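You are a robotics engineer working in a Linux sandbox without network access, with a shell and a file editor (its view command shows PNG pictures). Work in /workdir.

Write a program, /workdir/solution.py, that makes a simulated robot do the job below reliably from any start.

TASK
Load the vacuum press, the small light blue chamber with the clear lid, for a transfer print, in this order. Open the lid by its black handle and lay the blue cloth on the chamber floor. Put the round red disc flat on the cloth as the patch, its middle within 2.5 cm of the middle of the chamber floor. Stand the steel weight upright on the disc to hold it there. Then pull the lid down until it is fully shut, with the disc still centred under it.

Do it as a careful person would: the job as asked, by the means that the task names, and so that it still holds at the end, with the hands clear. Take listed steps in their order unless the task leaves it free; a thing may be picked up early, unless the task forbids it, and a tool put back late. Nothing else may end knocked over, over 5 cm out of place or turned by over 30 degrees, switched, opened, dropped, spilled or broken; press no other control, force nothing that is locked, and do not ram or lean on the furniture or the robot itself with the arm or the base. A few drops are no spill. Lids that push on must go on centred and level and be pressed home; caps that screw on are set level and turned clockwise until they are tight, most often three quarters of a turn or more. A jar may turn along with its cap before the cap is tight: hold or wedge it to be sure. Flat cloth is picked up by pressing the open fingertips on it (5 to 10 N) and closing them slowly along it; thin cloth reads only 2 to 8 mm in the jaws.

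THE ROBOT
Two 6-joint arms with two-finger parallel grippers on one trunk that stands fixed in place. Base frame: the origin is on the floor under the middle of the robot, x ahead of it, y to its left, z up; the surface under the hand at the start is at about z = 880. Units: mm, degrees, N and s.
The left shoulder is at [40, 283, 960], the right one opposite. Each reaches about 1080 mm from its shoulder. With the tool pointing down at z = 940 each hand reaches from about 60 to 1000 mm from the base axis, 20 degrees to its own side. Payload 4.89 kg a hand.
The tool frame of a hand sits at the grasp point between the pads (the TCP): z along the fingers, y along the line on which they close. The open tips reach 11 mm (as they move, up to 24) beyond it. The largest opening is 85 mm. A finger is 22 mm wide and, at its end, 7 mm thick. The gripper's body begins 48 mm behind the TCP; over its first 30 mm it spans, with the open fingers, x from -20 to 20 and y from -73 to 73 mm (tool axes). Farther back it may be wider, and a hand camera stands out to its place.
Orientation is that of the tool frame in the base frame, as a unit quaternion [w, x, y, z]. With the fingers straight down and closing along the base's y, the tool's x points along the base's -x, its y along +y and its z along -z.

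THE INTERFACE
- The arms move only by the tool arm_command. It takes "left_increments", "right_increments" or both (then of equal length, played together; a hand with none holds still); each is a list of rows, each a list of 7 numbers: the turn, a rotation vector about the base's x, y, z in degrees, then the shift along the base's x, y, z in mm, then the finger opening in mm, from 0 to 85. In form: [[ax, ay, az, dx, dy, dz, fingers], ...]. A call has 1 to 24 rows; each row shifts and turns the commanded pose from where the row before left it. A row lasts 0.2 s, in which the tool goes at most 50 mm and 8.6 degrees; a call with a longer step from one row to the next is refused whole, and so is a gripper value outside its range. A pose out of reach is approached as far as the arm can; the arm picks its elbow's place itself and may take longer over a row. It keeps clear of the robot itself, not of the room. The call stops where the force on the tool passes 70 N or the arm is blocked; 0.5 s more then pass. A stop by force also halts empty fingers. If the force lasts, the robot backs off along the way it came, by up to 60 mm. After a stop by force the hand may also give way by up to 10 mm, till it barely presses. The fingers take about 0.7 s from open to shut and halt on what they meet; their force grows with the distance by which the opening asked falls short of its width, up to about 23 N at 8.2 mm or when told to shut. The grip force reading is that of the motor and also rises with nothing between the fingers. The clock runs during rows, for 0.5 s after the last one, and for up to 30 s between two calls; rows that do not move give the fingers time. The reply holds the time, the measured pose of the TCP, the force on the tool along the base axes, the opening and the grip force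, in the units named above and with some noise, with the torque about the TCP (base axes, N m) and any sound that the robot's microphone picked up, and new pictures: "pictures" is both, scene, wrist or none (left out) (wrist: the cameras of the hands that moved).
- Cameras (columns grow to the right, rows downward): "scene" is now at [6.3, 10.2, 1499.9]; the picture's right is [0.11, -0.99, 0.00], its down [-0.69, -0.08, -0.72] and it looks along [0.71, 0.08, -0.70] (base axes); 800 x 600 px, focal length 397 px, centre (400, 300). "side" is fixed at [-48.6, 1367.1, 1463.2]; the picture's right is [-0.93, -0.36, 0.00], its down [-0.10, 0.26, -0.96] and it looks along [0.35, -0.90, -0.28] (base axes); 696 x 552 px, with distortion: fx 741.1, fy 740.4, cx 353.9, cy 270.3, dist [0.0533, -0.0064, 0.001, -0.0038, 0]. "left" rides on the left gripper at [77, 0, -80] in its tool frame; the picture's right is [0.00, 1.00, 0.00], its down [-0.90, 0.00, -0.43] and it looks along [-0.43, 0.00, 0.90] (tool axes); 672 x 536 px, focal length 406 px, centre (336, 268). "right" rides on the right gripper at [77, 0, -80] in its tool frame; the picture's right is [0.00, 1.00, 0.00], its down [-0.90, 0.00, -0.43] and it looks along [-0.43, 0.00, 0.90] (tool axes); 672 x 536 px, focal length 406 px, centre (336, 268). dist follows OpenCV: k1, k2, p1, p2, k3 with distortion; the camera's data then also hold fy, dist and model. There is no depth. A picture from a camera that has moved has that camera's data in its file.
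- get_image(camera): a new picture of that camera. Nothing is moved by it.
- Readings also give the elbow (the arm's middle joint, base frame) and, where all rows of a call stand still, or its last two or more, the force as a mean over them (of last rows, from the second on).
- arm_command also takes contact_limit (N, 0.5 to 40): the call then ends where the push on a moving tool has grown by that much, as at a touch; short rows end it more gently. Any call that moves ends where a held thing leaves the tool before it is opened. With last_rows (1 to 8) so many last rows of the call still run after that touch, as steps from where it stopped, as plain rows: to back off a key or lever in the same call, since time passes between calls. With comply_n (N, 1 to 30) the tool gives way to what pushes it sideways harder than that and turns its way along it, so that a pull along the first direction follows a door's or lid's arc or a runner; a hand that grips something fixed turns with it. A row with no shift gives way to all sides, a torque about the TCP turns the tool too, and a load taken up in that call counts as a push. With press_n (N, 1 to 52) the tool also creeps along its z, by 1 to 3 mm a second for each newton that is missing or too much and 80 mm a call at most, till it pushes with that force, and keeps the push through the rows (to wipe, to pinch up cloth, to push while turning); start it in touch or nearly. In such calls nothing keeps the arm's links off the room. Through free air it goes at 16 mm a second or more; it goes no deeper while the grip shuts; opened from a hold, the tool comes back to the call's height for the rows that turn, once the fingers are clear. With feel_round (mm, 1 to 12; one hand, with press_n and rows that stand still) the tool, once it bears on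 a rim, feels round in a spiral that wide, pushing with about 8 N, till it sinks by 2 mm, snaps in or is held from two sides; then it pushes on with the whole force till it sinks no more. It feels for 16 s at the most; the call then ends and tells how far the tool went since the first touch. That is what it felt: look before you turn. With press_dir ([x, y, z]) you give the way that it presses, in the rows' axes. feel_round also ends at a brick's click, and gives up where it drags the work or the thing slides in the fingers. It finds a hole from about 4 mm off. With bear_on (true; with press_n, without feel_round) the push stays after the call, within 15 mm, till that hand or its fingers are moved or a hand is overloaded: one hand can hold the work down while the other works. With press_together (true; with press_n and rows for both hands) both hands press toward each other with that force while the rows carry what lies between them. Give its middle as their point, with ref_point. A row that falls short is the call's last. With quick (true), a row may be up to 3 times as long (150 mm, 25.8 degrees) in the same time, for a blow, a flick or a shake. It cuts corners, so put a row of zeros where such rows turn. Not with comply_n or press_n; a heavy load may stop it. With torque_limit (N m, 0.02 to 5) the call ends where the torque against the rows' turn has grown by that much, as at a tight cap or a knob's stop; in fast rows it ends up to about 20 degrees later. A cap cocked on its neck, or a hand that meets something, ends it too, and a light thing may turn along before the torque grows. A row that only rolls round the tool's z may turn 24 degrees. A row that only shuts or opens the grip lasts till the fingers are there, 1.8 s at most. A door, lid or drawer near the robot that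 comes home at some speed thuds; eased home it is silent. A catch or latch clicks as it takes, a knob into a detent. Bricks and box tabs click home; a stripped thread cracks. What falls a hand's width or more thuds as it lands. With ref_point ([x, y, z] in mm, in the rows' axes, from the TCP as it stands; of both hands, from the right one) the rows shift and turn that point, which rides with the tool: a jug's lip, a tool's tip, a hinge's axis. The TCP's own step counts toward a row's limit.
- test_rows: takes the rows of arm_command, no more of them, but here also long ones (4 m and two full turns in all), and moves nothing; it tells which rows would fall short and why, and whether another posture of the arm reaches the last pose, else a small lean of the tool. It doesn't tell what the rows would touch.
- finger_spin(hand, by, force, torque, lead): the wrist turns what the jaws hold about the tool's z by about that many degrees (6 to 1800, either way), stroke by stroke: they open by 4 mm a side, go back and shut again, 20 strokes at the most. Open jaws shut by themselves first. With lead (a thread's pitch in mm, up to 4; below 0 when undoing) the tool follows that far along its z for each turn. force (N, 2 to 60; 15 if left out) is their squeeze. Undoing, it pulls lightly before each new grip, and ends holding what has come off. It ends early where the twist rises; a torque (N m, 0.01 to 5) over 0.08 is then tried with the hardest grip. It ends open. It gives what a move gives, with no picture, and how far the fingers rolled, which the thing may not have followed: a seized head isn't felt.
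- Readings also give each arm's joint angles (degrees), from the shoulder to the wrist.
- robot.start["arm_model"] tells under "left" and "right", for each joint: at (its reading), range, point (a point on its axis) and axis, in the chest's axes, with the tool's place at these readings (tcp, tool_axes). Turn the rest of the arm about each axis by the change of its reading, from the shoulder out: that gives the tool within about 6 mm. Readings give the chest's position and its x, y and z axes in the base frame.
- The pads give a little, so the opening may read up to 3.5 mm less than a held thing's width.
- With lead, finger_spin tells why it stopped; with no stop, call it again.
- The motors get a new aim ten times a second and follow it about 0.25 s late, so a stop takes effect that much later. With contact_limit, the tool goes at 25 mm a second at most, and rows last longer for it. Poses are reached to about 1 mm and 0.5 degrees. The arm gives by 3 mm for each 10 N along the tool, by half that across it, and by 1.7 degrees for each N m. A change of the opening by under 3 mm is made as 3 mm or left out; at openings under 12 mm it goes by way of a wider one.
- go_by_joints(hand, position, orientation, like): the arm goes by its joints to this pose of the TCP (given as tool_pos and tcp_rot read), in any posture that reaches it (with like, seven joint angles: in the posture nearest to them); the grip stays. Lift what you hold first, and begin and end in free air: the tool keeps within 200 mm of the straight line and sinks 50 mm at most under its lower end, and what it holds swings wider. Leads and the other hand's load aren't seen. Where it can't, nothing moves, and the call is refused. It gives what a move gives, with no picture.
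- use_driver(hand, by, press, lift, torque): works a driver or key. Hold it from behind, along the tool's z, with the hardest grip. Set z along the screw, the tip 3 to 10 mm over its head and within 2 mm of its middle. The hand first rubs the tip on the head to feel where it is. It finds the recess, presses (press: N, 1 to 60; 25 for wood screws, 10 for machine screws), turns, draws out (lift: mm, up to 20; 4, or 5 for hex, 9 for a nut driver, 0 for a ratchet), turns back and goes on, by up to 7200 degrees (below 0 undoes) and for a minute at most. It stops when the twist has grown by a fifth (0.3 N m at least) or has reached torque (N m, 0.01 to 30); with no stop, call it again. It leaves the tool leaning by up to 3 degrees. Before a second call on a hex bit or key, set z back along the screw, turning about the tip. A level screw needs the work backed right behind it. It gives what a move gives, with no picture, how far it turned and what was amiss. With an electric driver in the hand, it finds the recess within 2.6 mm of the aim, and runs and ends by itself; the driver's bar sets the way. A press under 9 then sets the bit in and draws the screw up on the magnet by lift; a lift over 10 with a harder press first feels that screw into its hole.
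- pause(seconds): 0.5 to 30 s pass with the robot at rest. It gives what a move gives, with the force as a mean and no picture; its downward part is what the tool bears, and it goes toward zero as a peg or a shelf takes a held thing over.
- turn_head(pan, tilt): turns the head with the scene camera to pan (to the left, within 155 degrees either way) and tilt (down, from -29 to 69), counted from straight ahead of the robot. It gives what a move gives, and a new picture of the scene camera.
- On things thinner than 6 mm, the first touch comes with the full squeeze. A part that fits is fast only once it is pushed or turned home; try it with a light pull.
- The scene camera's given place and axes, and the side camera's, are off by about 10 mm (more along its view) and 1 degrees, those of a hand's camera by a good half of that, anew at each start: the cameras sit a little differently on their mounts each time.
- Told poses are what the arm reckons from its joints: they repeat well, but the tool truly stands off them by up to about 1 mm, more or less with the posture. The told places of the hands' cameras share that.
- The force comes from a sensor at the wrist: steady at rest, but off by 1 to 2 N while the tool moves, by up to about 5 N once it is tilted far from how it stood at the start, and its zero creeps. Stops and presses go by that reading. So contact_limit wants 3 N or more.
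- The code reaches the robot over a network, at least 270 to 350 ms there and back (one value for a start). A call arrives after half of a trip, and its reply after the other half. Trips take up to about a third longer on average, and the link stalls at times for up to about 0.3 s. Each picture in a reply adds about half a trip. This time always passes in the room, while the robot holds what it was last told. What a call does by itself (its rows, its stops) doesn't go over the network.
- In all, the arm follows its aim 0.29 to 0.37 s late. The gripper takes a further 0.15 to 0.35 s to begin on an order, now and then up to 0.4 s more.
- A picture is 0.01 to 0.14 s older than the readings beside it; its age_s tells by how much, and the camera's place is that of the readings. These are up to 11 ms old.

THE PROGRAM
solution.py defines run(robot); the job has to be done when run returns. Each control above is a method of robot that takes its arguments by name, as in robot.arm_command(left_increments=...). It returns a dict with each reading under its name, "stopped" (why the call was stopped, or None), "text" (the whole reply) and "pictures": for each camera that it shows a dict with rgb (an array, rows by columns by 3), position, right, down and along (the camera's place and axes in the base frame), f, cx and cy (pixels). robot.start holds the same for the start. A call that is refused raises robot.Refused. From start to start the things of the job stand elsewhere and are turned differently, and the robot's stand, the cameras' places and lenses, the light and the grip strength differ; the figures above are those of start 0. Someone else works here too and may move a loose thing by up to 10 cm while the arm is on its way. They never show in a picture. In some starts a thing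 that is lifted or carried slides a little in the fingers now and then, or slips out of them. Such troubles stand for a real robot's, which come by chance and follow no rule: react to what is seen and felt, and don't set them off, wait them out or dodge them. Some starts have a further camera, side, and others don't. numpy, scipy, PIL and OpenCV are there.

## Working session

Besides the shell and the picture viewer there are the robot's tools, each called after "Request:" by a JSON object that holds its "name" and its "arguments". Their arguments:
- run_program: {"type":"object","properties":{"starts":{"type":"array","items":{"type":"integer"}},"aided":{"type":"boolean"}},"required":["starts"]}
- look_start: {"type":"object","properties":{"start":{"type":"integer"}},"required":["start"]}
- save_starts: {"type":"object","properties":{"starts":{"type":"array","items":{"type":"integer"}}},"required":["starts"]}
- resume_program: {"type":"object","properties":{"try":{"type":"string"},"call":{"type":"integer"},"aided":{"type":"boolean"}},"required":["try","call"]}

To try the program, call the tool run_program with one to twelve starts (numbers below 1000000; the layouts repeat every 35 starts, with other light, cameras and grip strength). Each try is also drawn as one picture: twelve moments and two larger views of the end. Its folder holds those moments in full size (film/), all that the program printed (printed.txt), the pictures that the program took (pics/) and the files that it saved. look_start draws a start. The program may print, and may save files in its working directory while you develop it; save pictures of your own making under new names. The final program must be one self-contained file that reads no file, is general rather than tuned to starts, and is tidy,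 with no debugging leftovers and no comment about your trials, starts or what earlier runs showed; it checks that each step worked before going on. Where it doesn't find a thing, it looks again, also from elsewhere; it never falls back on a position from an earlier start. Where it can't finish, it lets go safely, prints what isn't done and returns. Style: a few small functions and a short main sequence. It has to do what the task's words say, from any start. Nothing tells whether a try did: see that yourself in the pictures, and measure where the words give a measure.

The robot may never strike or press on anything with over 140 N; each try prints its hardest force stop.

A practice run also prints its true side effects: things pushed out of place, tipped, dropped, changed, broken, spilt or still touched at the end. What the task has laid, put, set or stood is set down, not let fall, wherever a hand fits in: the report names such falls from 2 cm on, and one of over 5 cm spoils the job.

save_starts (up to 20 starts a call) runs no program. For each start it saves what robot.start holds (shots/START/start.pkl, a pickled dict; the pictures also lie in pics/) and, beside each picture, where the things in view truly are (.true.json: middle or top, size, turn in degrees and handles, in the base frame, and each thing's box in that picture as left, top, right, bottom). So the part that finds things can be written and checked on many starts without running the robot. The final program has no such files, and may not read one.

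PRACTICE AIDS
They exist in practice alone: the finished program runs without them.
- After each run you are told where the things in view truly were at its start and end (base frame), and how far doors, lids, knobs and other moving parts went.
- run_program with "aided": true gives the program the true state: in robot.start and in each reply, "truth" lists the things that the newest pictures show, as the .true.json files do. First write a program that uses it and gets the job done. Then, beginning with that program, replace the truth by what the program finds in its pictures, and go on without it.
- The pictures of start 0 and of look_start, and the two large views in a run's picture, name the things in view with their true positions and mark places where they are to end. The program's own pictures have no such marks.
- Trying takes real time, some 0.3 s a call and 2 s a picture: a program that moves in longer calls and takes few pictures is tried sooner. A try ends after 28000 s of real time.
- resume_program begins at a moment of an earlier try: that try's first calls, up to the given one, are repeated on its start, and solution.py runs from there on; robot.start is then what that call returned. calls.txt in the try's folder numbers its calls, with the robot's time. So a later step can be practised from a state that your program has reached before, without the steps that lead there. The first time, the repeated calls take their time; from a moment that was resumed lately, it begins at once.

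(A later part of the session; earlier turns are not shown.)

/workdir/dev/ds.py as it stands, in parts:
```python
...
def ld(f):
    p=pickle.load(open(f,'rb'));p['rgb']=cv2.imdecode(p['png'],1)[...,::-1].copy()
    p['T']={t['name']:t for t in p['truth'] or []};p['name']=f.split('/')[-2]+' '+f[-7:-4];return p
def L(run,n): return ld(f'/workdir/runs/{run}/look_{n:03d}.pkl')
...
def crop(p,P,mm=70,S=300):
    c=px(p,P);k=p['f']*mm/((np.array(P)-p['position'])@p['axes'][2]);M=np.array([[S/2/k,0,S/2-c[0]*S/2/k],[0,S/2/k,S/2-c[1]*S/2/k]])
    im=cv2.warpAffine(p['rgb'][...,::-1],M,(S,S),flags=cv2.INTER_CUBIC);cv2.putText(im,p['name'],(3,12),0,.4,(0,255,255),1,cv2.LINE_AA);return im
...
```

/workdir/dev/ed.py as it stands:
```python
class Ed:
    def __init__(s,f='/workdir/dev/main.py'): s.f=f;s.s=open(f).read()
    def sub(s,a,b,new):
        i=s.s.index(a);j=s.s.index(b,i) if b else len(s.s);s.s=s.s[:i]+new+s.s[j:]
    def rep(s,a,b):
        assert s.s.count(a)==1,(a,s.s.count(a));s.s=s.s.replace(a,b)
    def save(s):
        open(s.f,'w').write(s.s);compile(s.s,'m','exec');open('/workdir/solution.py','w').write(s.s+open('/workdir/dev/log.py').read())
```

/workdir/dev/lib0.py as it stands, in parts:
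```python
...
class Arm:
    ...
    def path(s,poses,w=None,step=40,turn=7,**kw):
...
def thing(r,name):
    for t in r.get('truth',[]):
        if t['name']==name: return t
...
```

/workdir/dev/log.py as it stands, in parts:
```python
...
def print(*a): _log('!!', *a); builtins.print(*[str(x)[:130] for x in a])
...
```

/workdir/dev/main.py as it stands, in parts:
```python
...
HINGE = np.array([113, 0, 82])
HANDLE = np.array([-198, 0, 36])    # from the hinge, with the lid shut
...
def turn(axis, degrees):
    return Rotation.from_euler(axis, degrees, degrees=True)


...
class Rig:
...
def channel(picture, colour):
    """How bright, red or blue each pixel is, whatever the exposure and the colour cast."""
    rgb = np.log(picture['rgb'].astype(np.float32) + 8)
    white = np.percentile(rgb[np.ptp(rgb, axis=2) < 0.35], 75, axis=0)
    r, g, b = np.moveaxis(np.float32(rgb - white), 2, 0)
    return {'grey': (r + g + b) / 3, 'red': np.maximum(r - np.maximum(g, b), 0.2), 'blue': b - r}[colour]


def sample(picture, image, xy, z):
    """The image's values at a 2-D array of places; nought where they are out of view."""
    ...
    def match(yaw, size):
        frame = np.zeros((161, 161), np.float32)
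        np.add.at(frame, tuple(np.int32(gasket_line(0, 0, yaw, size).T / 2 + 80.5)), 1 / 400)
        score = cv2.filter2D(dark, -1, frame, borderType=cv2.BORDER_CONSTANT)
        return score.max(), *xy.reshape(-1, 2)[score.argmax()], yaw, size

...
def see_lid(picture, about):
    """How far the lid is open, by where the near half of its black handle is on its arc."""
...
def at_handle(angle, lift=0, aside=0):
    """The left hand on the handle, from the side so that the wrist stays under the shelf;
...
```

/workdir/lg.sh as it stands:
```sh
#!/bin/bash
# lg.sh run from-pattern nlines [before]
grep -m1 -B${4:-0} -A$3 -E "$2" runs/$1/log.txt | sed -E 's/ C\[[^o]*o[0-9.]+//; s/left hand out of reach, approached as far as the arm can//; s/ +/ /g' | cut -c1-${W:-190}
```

Request:
{"name": "resume_program", "arguments": {"try": "020_start11", "call": 86, "aided": true}}

```text
start 11: the program ran to its end; ended at 669 s after 168 calls; force stops 0; side effects: none; picture: runs/031_start11/film.png
truly, at the start (base frame, mm): vacuum chamber lid middle [566.0, 157.0, 975.0], turned to -0.0 degrees (shut 0.0, open 100.0); lens cloth middle [337.0, 162.0, 881.0], its own corners [[444.0, 65.0, 884.0], [436.0, 263.0, 881.0], [237.0, 255.0, 881.0], [246.0, 59.0, 882.0]], 100% lying open; vacuum chamber floor top [568.0, 157.0, 900.0], turned -90.0 degrees; metal disc middle [393.0, -134.0, 884.0], turned 82.0 degrees; test weight middle [470.0, 571.0, 908.0], turned -67.0 degrees; vent valve middle [568.0, -30.0, 1072.0], turned to 0.0 degrees (shut 0.0, open 90.0); vacuum pump switch middle [437.0, -30.0, 925.0], turned to 0.0 degrees (shut 0.0, open 90.0); curing oven door middle [461.0, -370.0, 1032.0], turned to 0.0 degrees (shut 0.0, open 115.0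)
truly, at the end (base frame, mm): vacuum chamber lid middle [566.0, 157.0, 975.0], turned to -0.0 degrees (shut 0.0, open 100.0); lens cloth middle [597.0, 157.0, 904.0], its own corners [[492.0, 70.0, 901.0], [520.0, 247.0, 927.0], [639.0, 243.0, 907.0], [626.0, 68.0, 932.0]], 72% lying open; vacuum chamber floor top [568.0, 157.0, 900.0], turned -90.0 degrees; metal disc middle [566.0, 159.0, 905.0], turned 80.0 degrees; test weight middle [566.0, 162.0, 937.0], turned -39.0 degrees; curing oven door middle [461.0, -370.0, 1032.0], turned to 0.0 degrees (shut 0.0, open 115.0); vent valve middle [568.0, -30.0, 1072.0], turned to 0.0 degrees (shut 0.0, open 90.0); torque arm middle [518.0, 599.0, 986.0], turned to -0.0 degrees (shut 0.0, open 25.0); oven temperature dial middle [437.0, -570.0, 1050.0], turned to 0.0 degrees (shut 0.0, open 120.0); vacuum pump switch middle [437.0, -30.0, 925.0], turned to 0.0 degrees (shut 0.0, open 90.0)
truly, parts that move: vacuum chamber lid turns from 0 (shut) to 100 (open) degrees: -0 at the start, -0 to 84.3 on the way, -0 at the end; vent valve turns from 0 (shut) to 90 (open) degrees: 0 at the start, 0 to 0 on the way, 0 at the end; vacuum pump switch turns from 0 (shut) to 90 (open) degrees: 0 at the start, 0 to 0 on the way, 0 at the end; curing oven door turns from 0 (shut) to 115 (open) degrees: 0 at the start, 0 to 0 on the way, 0 at the end; torque arm turns from 0 (shut) to 25 (open) degrees: -0 at the start, -0 to -0 on the way, -0 at the end; oven temperature dial turns from 0 (shut) to 120 (open) degrees: 0 at the start, 0 to 0 on the way, 0 at the end; torque checker zero button slides from 0 (shut) to 4 (open) mm: -0 at the start, -0 to -0 on the way, -0 at the end; torque checker power switch turns from 0 (shut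) to 90 (open) degrees: -0 at the start, -0 to -0 on the way, -0 at the end
217.3 217.3
stand_weight: there is no room for the hand at the weight
stand_weight: there is no room for the hand at the weight
stand_weight: there is no room for the hand at the weight
shut_lid: the lid's handle is not in sight
```

```bash
cd /workdir; W=170 ./lg.sh 031_start11 '== stand_weight' 400 | grep -v -E 'img scene $|see None|img left $|img right $' | sed 's/np.float64//g; s/array//' | awk 'NR<32 || /see|reach|==|!!|W\[|lid/' | cut -c1-150
```

```text
== stand_weight
 #1 t222 l n17 [-14.7 0.4 179.9] F[ 0.5 -0.1 0.7] w84.8/0.0 J[14 8 91 99 90 13] 
 #2 img left lid 84.3 C[26.9 -1.1 4. ] [[-77, -89, 1], [-51, 88, 27], [68, 85, 7], [57, -90, 32]] top32.0 o0.72 F[-2.1 -1.4 0. ] D[-4.1 0.5 5. ] t0 W[
 see ('disc', False, ([-4., 3., 1.]), 0) [(0.86)]
 #3 t227 l n17 [-230.1 219.4 400.2] F[ 0.3 -0.3 0.2] w84.8/0.0 J[-20 -26 85 59 90 -20] 
 #10 t239 l n17 [-14.6 1. 179.9] F[0.2 0.2 0.5] w84.8/0.0 J[14 8 91 98 90 13] 
 see ('weight', False, ([-78., 52., 9.]), 0) [(0.45)]
 #13 t245 l n12 [-220.1 60.1 260.2] F[ 0.4 -0.1 0.3] w84.8/0.2 J[ 12 -23 105 83 90 11] 
 #15 t249 l n10 [-219.9 299.4 260.1] F[0.3 0. 0.2] w84.8/0.0 J[-35 -31 110 79 90 -35] 
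 see ('weight', False, ([-38., 28., 9.]), 0) [(0.48)]
 #17 t254 l n17 [-14.4 0.9 179.6] F[0.2 0.2 0.1] w84.8/0.0 J[14 8 91 99 90 13] 
 #19 t262 l n24 [ 19. 330.7 260.2] F[-0.5 0.5 -0.2] w84.8/0.2 J[-22 4 84 88 90 -22] 
 see ('weight', False, ([-12., 410., -20.]), 0) [(0.51)]
 #21 t267 l n18 [-11.4 409.4 160. ] F[-0.2 -0.1 0.1] w84.8/0.1 J[-31 3 99 102 90 -32] 
 see ('weight', True, ([-18., 401., -20.]), 90) [(0.4), (0.44)]
== tip_over
 reach [-18. 401. 13.8] [-90. 0.] 0
!! stand_weight: there is no room for the hand at the weight
== let_go
 #23 t274 l n17 [-230.8 219.3 399.8] F[ 0.5 0.1 -0.1] w84.8/0.1 J[-20 -26 86 60 90 -21] 
== stand_weight
 #24 t278 l n17 [-14.3 1.1 180. ] F[-0.2 -0.7 0.3] w84.8/0.0 J[14 8 91 98 90 13] 
 see ('disc', False, ([-4., 3., 1.]), 0) [(0.86)]
 #26 t283 l n17 [-230.5 219.6 399.8] F[ 0.4 0.2 -0.1] w84.8/0.1 J[-20 -26 86 60 90 -21] 
 #33 t296 l n17 [-14.3 -0.4 179.5] F[ 0. 0.4 -0.2] w84.8/0.0 J[14 8 91 98 90 13] 
 #35 t300 l n12 [-220.2 60.4 260.1] F[-0.2 0. -0.5] w84.8/0.1 J[ 12 -23 105 83 90 11] 
 #37 t303 l n10 [-220.4 299.8 260.5] F[-0.3 0.2 1. ] w84.8/0.0 J[-35 -32 110 79 90 -36] 
 see ('weight', False, ([-38., 28., 9.]), 0) [(0.48)]
 #39 t308 l n17 [-14.1 -0.4 179. ] F[ 0.3 0.5 -0.1] w84.8/0.0 J[14 8 91 98 90 13] 
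 #41 t317 l n24 [ 19.8 329.8 260.5] F[ 0. -0.1 -0.1] w84.8/0.2 J[-22 4 83 87 90 -22] 
 see ('weight', False, ([-14., 410., -20.]), 0) [(0.5)]
 see ('weight', True, ([-21., 402., -20.]), 90) [(0.4), (0.42)]
== tip_over
 reach [-21. 402. 13.8] [-90. 0.] 0
!! stand_weight: there is no room for the hand at the weight
== let_go
== stand_weight
 see ('disc', False, ([-4., 3., 1.]), 0) [(0.86)]
 see ('weight', False, ([-38., 28., 9.]), 0) [(0.49)]
 see ('weight', False, ([-14., 410., -20.]), 0) [(0.52)]
 see ('weight', True, ([-21., 402., -20.]), 90) [(0.37), (0.38)]
== tip_over
 reach [-21. 402. 13.8] [-90. 0.] 0
!! stand_weight: there is no room for the hand at the weight
== let_go
== stand_weight
 see ('disc', False, ([-4., 3., 1.]), 0) [(0.86)]
 see ('weight', False, ([-38., 28., 9.]), 0) [(0.49)]
 see ('weight', False, ([-14., 410., -20.]), 0) [(0.5)]
 see ('weight', True, ([ 80., 546., -20.]), -180) [(0.45)]
 see ('weight', True, ([ 42., 394., -20.]), -70) [(0.47)]
 see ('weight', False, ([-15., 410., -20.]), 0) [(0.58), (0.36)]
== bring_out
 reach [-12.4 410. 45.2] [ 0. 15.] 12
 see ('weight', False, ([-13., 409., -20.]), 0) [(0.58)]
 #114 img scene W[-124.4 189.1 8. ] t0
 see ('weight', False, ([-122., 190., -20.]), 0) [(0.76)]
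 see ('weight', False, ([-125., 191., -20.]), 0) [(0.6)]
 reach [-125. 191. 7.8] [-30. 0.] 36
 see ('weight', False, ([-123., 192., -20.]), 0) [(0.64)]
== check_stack
 #127 img left D[-4.1 0.5 5. ] t1 W[-4.1 3.5 37. ] t1
 see ('weight', False, ([-3., 6., 9.]), 0) [(0.67), (0.4)]
 see ('disc', False, ([-3., 3., 1.]), 0) [(0.42)]
== shut_lid
 see_lid 83.0 {'score': 0.78}
 held_lid_angle -0.14748007182521244 
 held_lid_angle -0.14748007182521244 
 #139 img left lid -0.0
 see_lid None {'score': 0.4}
 see_lid None {'score': 0.41}
 see_lid None {'score': 0.11}
 see_lid None {'score': 0.12}
 see_lid None {'score': 0.34}
!! shut_lid: the lid's handle is not in sight
== let_go
== shut_lid
 see_lid 0 {'score': 0.44}
 held_lid_angle -0.2518678239301268 
 held_lid_angle -0.2518678239301268 
 see_lid 0 {'score': 0.43}
== check_stack
 see ('weight', False, ([-3., 6., 9.]), 0) [(0.64), (0.39)]
 see ('disc', False, ([-3., 3., 1.]), 0) [(0.41)]
== let_go
```

```bash
cd /workdir; for r in runs/02[0-9]* runs/03*; do echo -n "$(basename $r):"; grep see_lid $r/log.txt | sed -E "s/ *see_lid ([0-9.]+|None) .*: ([0-9.]+).*/\1=\2/" | tr '\n' ' '; echo; done | grep =; cd dev; cat > t19.py <<'E'
from ds import *
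p=L('031_start11',139);im=p['rgb'][...,::-1].copy()
ims=[cv2.resize(im,(600,480))]
def cr(p,a):
    P=HINGE+turn('y',a).apply(HANDLE)+[0,20,0];im=crop(p,P,60,480);return im
ims.append(cr(p,0))
cv2.imwrite('/workdir/v/a.png',np.hstack(ims))
E
python t19.py
```

```text
024_start1:0=0.57 83.88220287556251=0.79 
024_start32:0=0.71 83.95526840673132=0.78 
024_start33:0=0.52 83.81898925539404=0.8 
024_start34:0=0.67 83.96118745058092=0.82 
026_start8:83.5=0.77 0=0.54 
027_start20:84.5=0.83 0=0.75 
028_start5:84.0=0.81 0=0.67 
030_start21:83.25=0.83 0=0.74 
031_start11:83.0=0.78 None=0.4 None=0.41 None=0.11 None=0.12 None=0.34 0=0.44 0=0.43 
```

View /workdir/v/a.png

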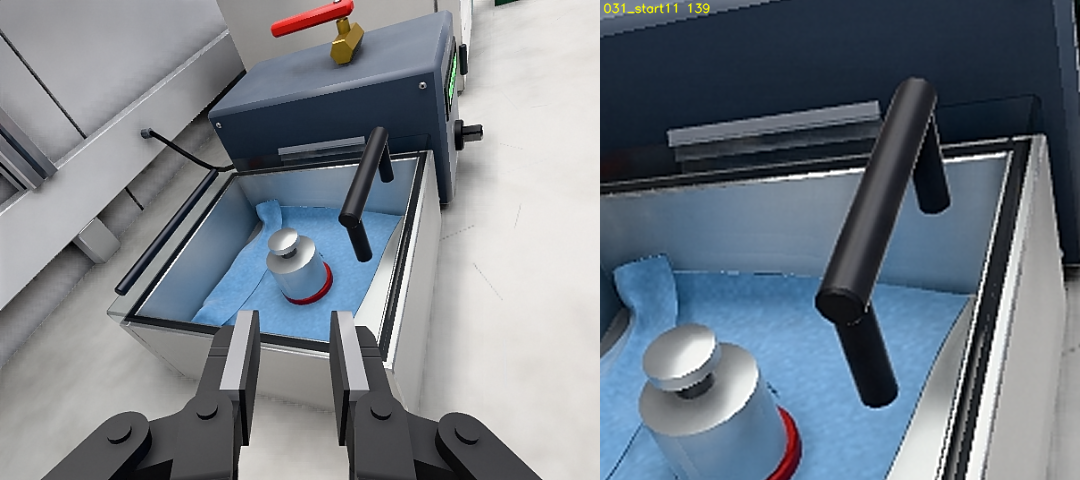

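```bash
cd /workdir/dev; cat > t20.py <<'E'
from ds import *
import re,os
J=[]
for run in sorted(glob.glob('/workdir/runs/0*')):
    if int(os.path.basename(run)[:3])<16 or not os.path.exists(run+'/log.txt'): continue
    ls=open(run+'/log.txt').read().split('\n')
    for a,b in zip(ls,ls[1:]):
        m=re.match(r'\s+#(\d+) img left',a)
        if m and 'see_lid' in b and os.path.exists(f'{run}/look_{int(m[1]):03d}.pkl'):
            p=ld(f'{run}/look_{int(m[1]):03d}.pkl')
            if 'vacuum chamber lid' in p['T'] and 'axes' in p: J.append((p,p['T']['vacuum chamber lid']['now']))
print(len(J))
def sc(picture,mode):
    angles=np.arange(-6,104,.25);ys=np.arange(4,45,4) if mode[0]=='n' else np.arange(12,45,4)
    bars = HINGE + turn('y', angles[:, None]).apply(HANDLE)[:, None] + np.outer(ys, [0, 1, 0])
    across = np.cross(bars - picture['position'], [0, 1, 0]);across /= np.linalg.norm(across, axis=2, keepdims=True)
    grey = channel(picture, 'grey')
    if 'g' in mode:
        g=np.log(picture['rgb'].astype(np.float32)+8);grey=g[...,2]-np.percentile(g[...,2],75)
    S=lambda o:sample(picture,grey,(bars+o*across)[...,:2],(bars+o*across)[...,2])
    side=np.minimum(S(-9),S(9))
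    mid={'0':S(0),'1':np.minimum(S(-3),S(3)),'2':(S(-3)+S(0)+S(3))/3,'3':np.min([S(-3),S(0),S(3)],0),'4':(S(-3.5)+S(3.5))/2}[mode[1]]
    return angles,ndimage.gaussian_filter1d(np.clip(side-mid,0,1).mean(1),3)
for mode in 'n0 n1 n2 n3 n4 f0 f3 n0g n2g n3g n4g f3g f4g f2g'.split():
    T={0:[],1:[]};F=[];E=[]
    for p,t in J:
        a,s=sc(p,mode);n=np.abs(a-t)<4;T[t>40].append((s*n).max());F.append((s*(np.abs(a-t)>6)).max());E.append(a[(s*n).argmax()]-t)
    print(mode,'shut',np.percentile(T[0],[0,5,50])*100,'open',np.percentile(T[1],[0,5,50])*100,'false',np.percentile(F,[50,95,100])*100,'err',np.percentile(E,[0,50,100]))
E
python t20.py
```

```text
166
n0 shut [ 0.1 43.9 64.6] open [66.5 70.7 78.1] false [20.3 42.7 66.3] err [-3.8 -0.9  3. ]
n1 shut [ 0.2 69.3 82.5] open [77.8 80.8 87.2] false [25.4 57.9 70. ] err [-2.8 -0.3  3.8]
n2 shut [ 0.1 42.7 58.8] open [61.3 69.1 76. ] false [16.7 41.9 49.4] err [-3.8 -0.5  3.5]
n3 shut [ 0.2 70.5 87. ] open [83.5 84.2 90.4] false [31.8 61.1 70.4] err [-3.  -0.5  3.2]
n4 shut [ 0.1 48.2 63.4] open [49.8 60.6 67.7] false [17.5 38.6 62.6] err [-2.5 -0.5  3.8]
f0 shut [ 0.  42.3 64.3] open [64.7 69.1 77.7] false [24.3 42.3 79. ] err [-6. -1.  3.]
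f3 shut [ 0.  66.4 86.8] open [81.7 82.3 89.6] false [38.8 59.3 84.1] err [-6.  -0.5  3.2]
n0g shut [ 0.1 47.9 69.8] open [70.1 73.5 81.2] false [21.3 67.1 70.3] err [-3.5 -0.8  3. ]
n2g shut [ 0.1 42.1 67.8] open [64.6 70.8 78.3] false [17.7 64.4 67.8] err [-3.8 -0.5  3.2]
n3g shut [ 0.2 73.1 90.6] open [85.1 87.  92.1] false [32.  78.6 82.6] err [-3.  -0.5  3.2]
n4g shut [ 0.1 48.7 71.9] open [53.5 63.1 69.8] false [18.3 58.2 61.5] err [-2.5 -0.5  3.8]
f3g shut [ 0.  70.  90.5] open [83.2 85.6 91.4] false [39.  76.2 79. ] err [-6.  -0.5  3.2]
f4g shut [ 0.  44.3 72.2] open [52.2 61.6 69.9] false [22.  56.9 75.1] err [-6.  -0.5  3.8]
f2g shut [ 0.  38.9 67.8] open [62.6 69.3 77.8] false [21.2 61.7 64.5] err [-6.  -0.5  3.5]
```

```bash
cd /workdir/dev; sed -i '/^for mode in/,$d' t20.py; cat >> t20.py <<'E'
G={g:at_handle(g,32,150).at for g in range(0,100,2)}
for mode in ('n0','n1','n3'):
    T=[];F=[];F2=[]
    for p,t in J:
        a,s=sc(p,mode);tcp=p['position']+p['axes'].T@(np.array([[0,1,0],[-.9,0,-.43],[-.43,0,.9]])@[-77,0,80])
        g=min(G,key=lambda g:np.linalg.norm(G[g]-tcp));w=np.abs(a-g)<20
        if abs(g-t)<18: T.append((round(float((s*w).max()),2),p['name'],round(float(a[(s*w).argmax()]-t),1)));F2.append((round(float((s*w*(np.abs(a-t)>6)).max()),2),float(a[(s*w*(np.abs(a-t)>6)).argmax()]),t))
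        else: F.append((round(float((s*w).max()),2),g,t,float(a[(s*w).argmax()])))
    print(mode,sorted(T)[:6],'\n  err',min(x[2] for x in T),max(x[2] for x in T),'\n  ',sorted(F)[::-1][:8],'\n  ',sorted(F2)[::-1][:6])
E
python t20.py
```

```text
166
n0 [(0.4, '031_start11 139', -3.5), (0.41, '031_start11 140', -3.5), (0.43, '031_start11 164', -3.5), (0.44, '020_start11 016', -3.8), (0.44, '031_start11 155', -3.5), (0.48, '023_start15 016', -3.0)] 
  err -3.8 0.8 
   [(0.34, 84, -0.0, 68.0), (0.12, 56, -0.0, 67.0), (0.11, 28, -0.0, 23.75)] 
   [(0.48, 68.5, 83.6), (0.46, 67.5, 84.2), (0.46, 67.25, 84.2), (0.44, 69.75, 84.0), (0.44, 68.25, 83.7), (0.44, 68.0, 83.7)]
n1 [(0.67, '031_start11 139', -2.5), (0.67, '031_start11 140', -2.5), (0.68, '031_start11 164', -2.5), (0.7, '023_start15 092', -2.0), (0.7, '031_start11 155', -2.5), (0.71, '020_start11 016', -2.8)] 
  err -2.8 0.8 
   [(0.42, 84, -0.0, 67.5), (0.15, 56, -0.0, 66.5), (0.14, 28, -0.0, 24.0)] 
   [(0.61, 67.5, 84.2), (0.6, 69.5, 84.0), (0.6, 69.25, 84.5), (0.6, 68.75, 85.0), (0.59, 67.25, 84.2), (0.58, 69.75, 83.4)]
n3 [(0.68, '031_start11 139', -2.5), (0.68, '031_start11 140', -2.8), (0.69, '031_start11 164', -2.8), (0.71, '031_start11 155', -2.8), (0.73, '020_start11 016', -2.8), (0.75, '023_start15 092', -2.2)] 
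  err -3.0 0.8 
   [(0.47, 84, -0.0, 67.75), (0.22, 56, -0.0, 67.0), (0.16, 28, -0.0, 23.75)] 
   [(0.67, 67.5, 84.2), (0.65, 67.5, 84.2), (0.64, 69.75, 84.0), (0.63, 68.75, 85.0), (0.62, 69.5, 84.5), (0.62, 68.25, 83.6)]
```

```bash
cd /workdir/dev; cat > e6.py <<'E'
from ed import Ed
e=Ed()
e.sub("    across *= 9 / np.linalg.norm","\n\n# ---------------------------------------------------------------- the press and its lid",'''    across /= np.linalg.norm(across, axis=2, keepdims=True)
    grey = channel(picture, 'grey')

    def darker_side(offset):
        return np.minimum(*(sample(picture, grey, p[..., :2], p[..., 2])
                            for p in (bars - offset * across, bars + offset * across)))

    score = ndimage.gaussian_filter1d(np.clip(darker_side(9) - darker_side(3), 0, 1).mean(axis=1), 3) * (angles > -6)
    see_lid.score = score.max()
    return max(0, angles[score.argmax()]) if score.max() > 0.52 else None
''')
e.rep("min(thing.at[0], 20 if","min(thing.at[0] + 35, 20 if")
e.save()
E
python e6.py; sed -n '/^def see_lid/,/^# ---/p' main.py
```

```text
def see_lid(picture, about):
    """How far the lid is open, by where the near half of its black handle is on its arc."""
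    angles = about + np.arange(-20, 20, 0.25)
    bars = HINGE + turn('y', angles[:, None]).apply(HANDLE)[:, None] + np.outer(np.arange(4, 45, 4), [0, 1, 0])
    across = np.cross(bars - picture['position'], [0, 1, 0])
    across /= np.linalg.norm(across, axis=2, keepdims=True)
    grey = channel(picture, 'grey')

    def darker_side(offset):
        return np.minimum(*(sample(picture, grey, p[..., :2], p[..., 2])
                            for p in (bars - offset * across, bars + offset * across)))

    score = ndimage.gaussian_filter1d(np.clip(darker_side(9) - darker_side(3), 0, 1).mean(axis=1), 3) * (angles > -6)
    see_lid.score = score.max()
    return max(0, angles[score.argmax()]) if score.max() > 0.52 else None


# ---------------------------------------------------------------- the press and its lid
```

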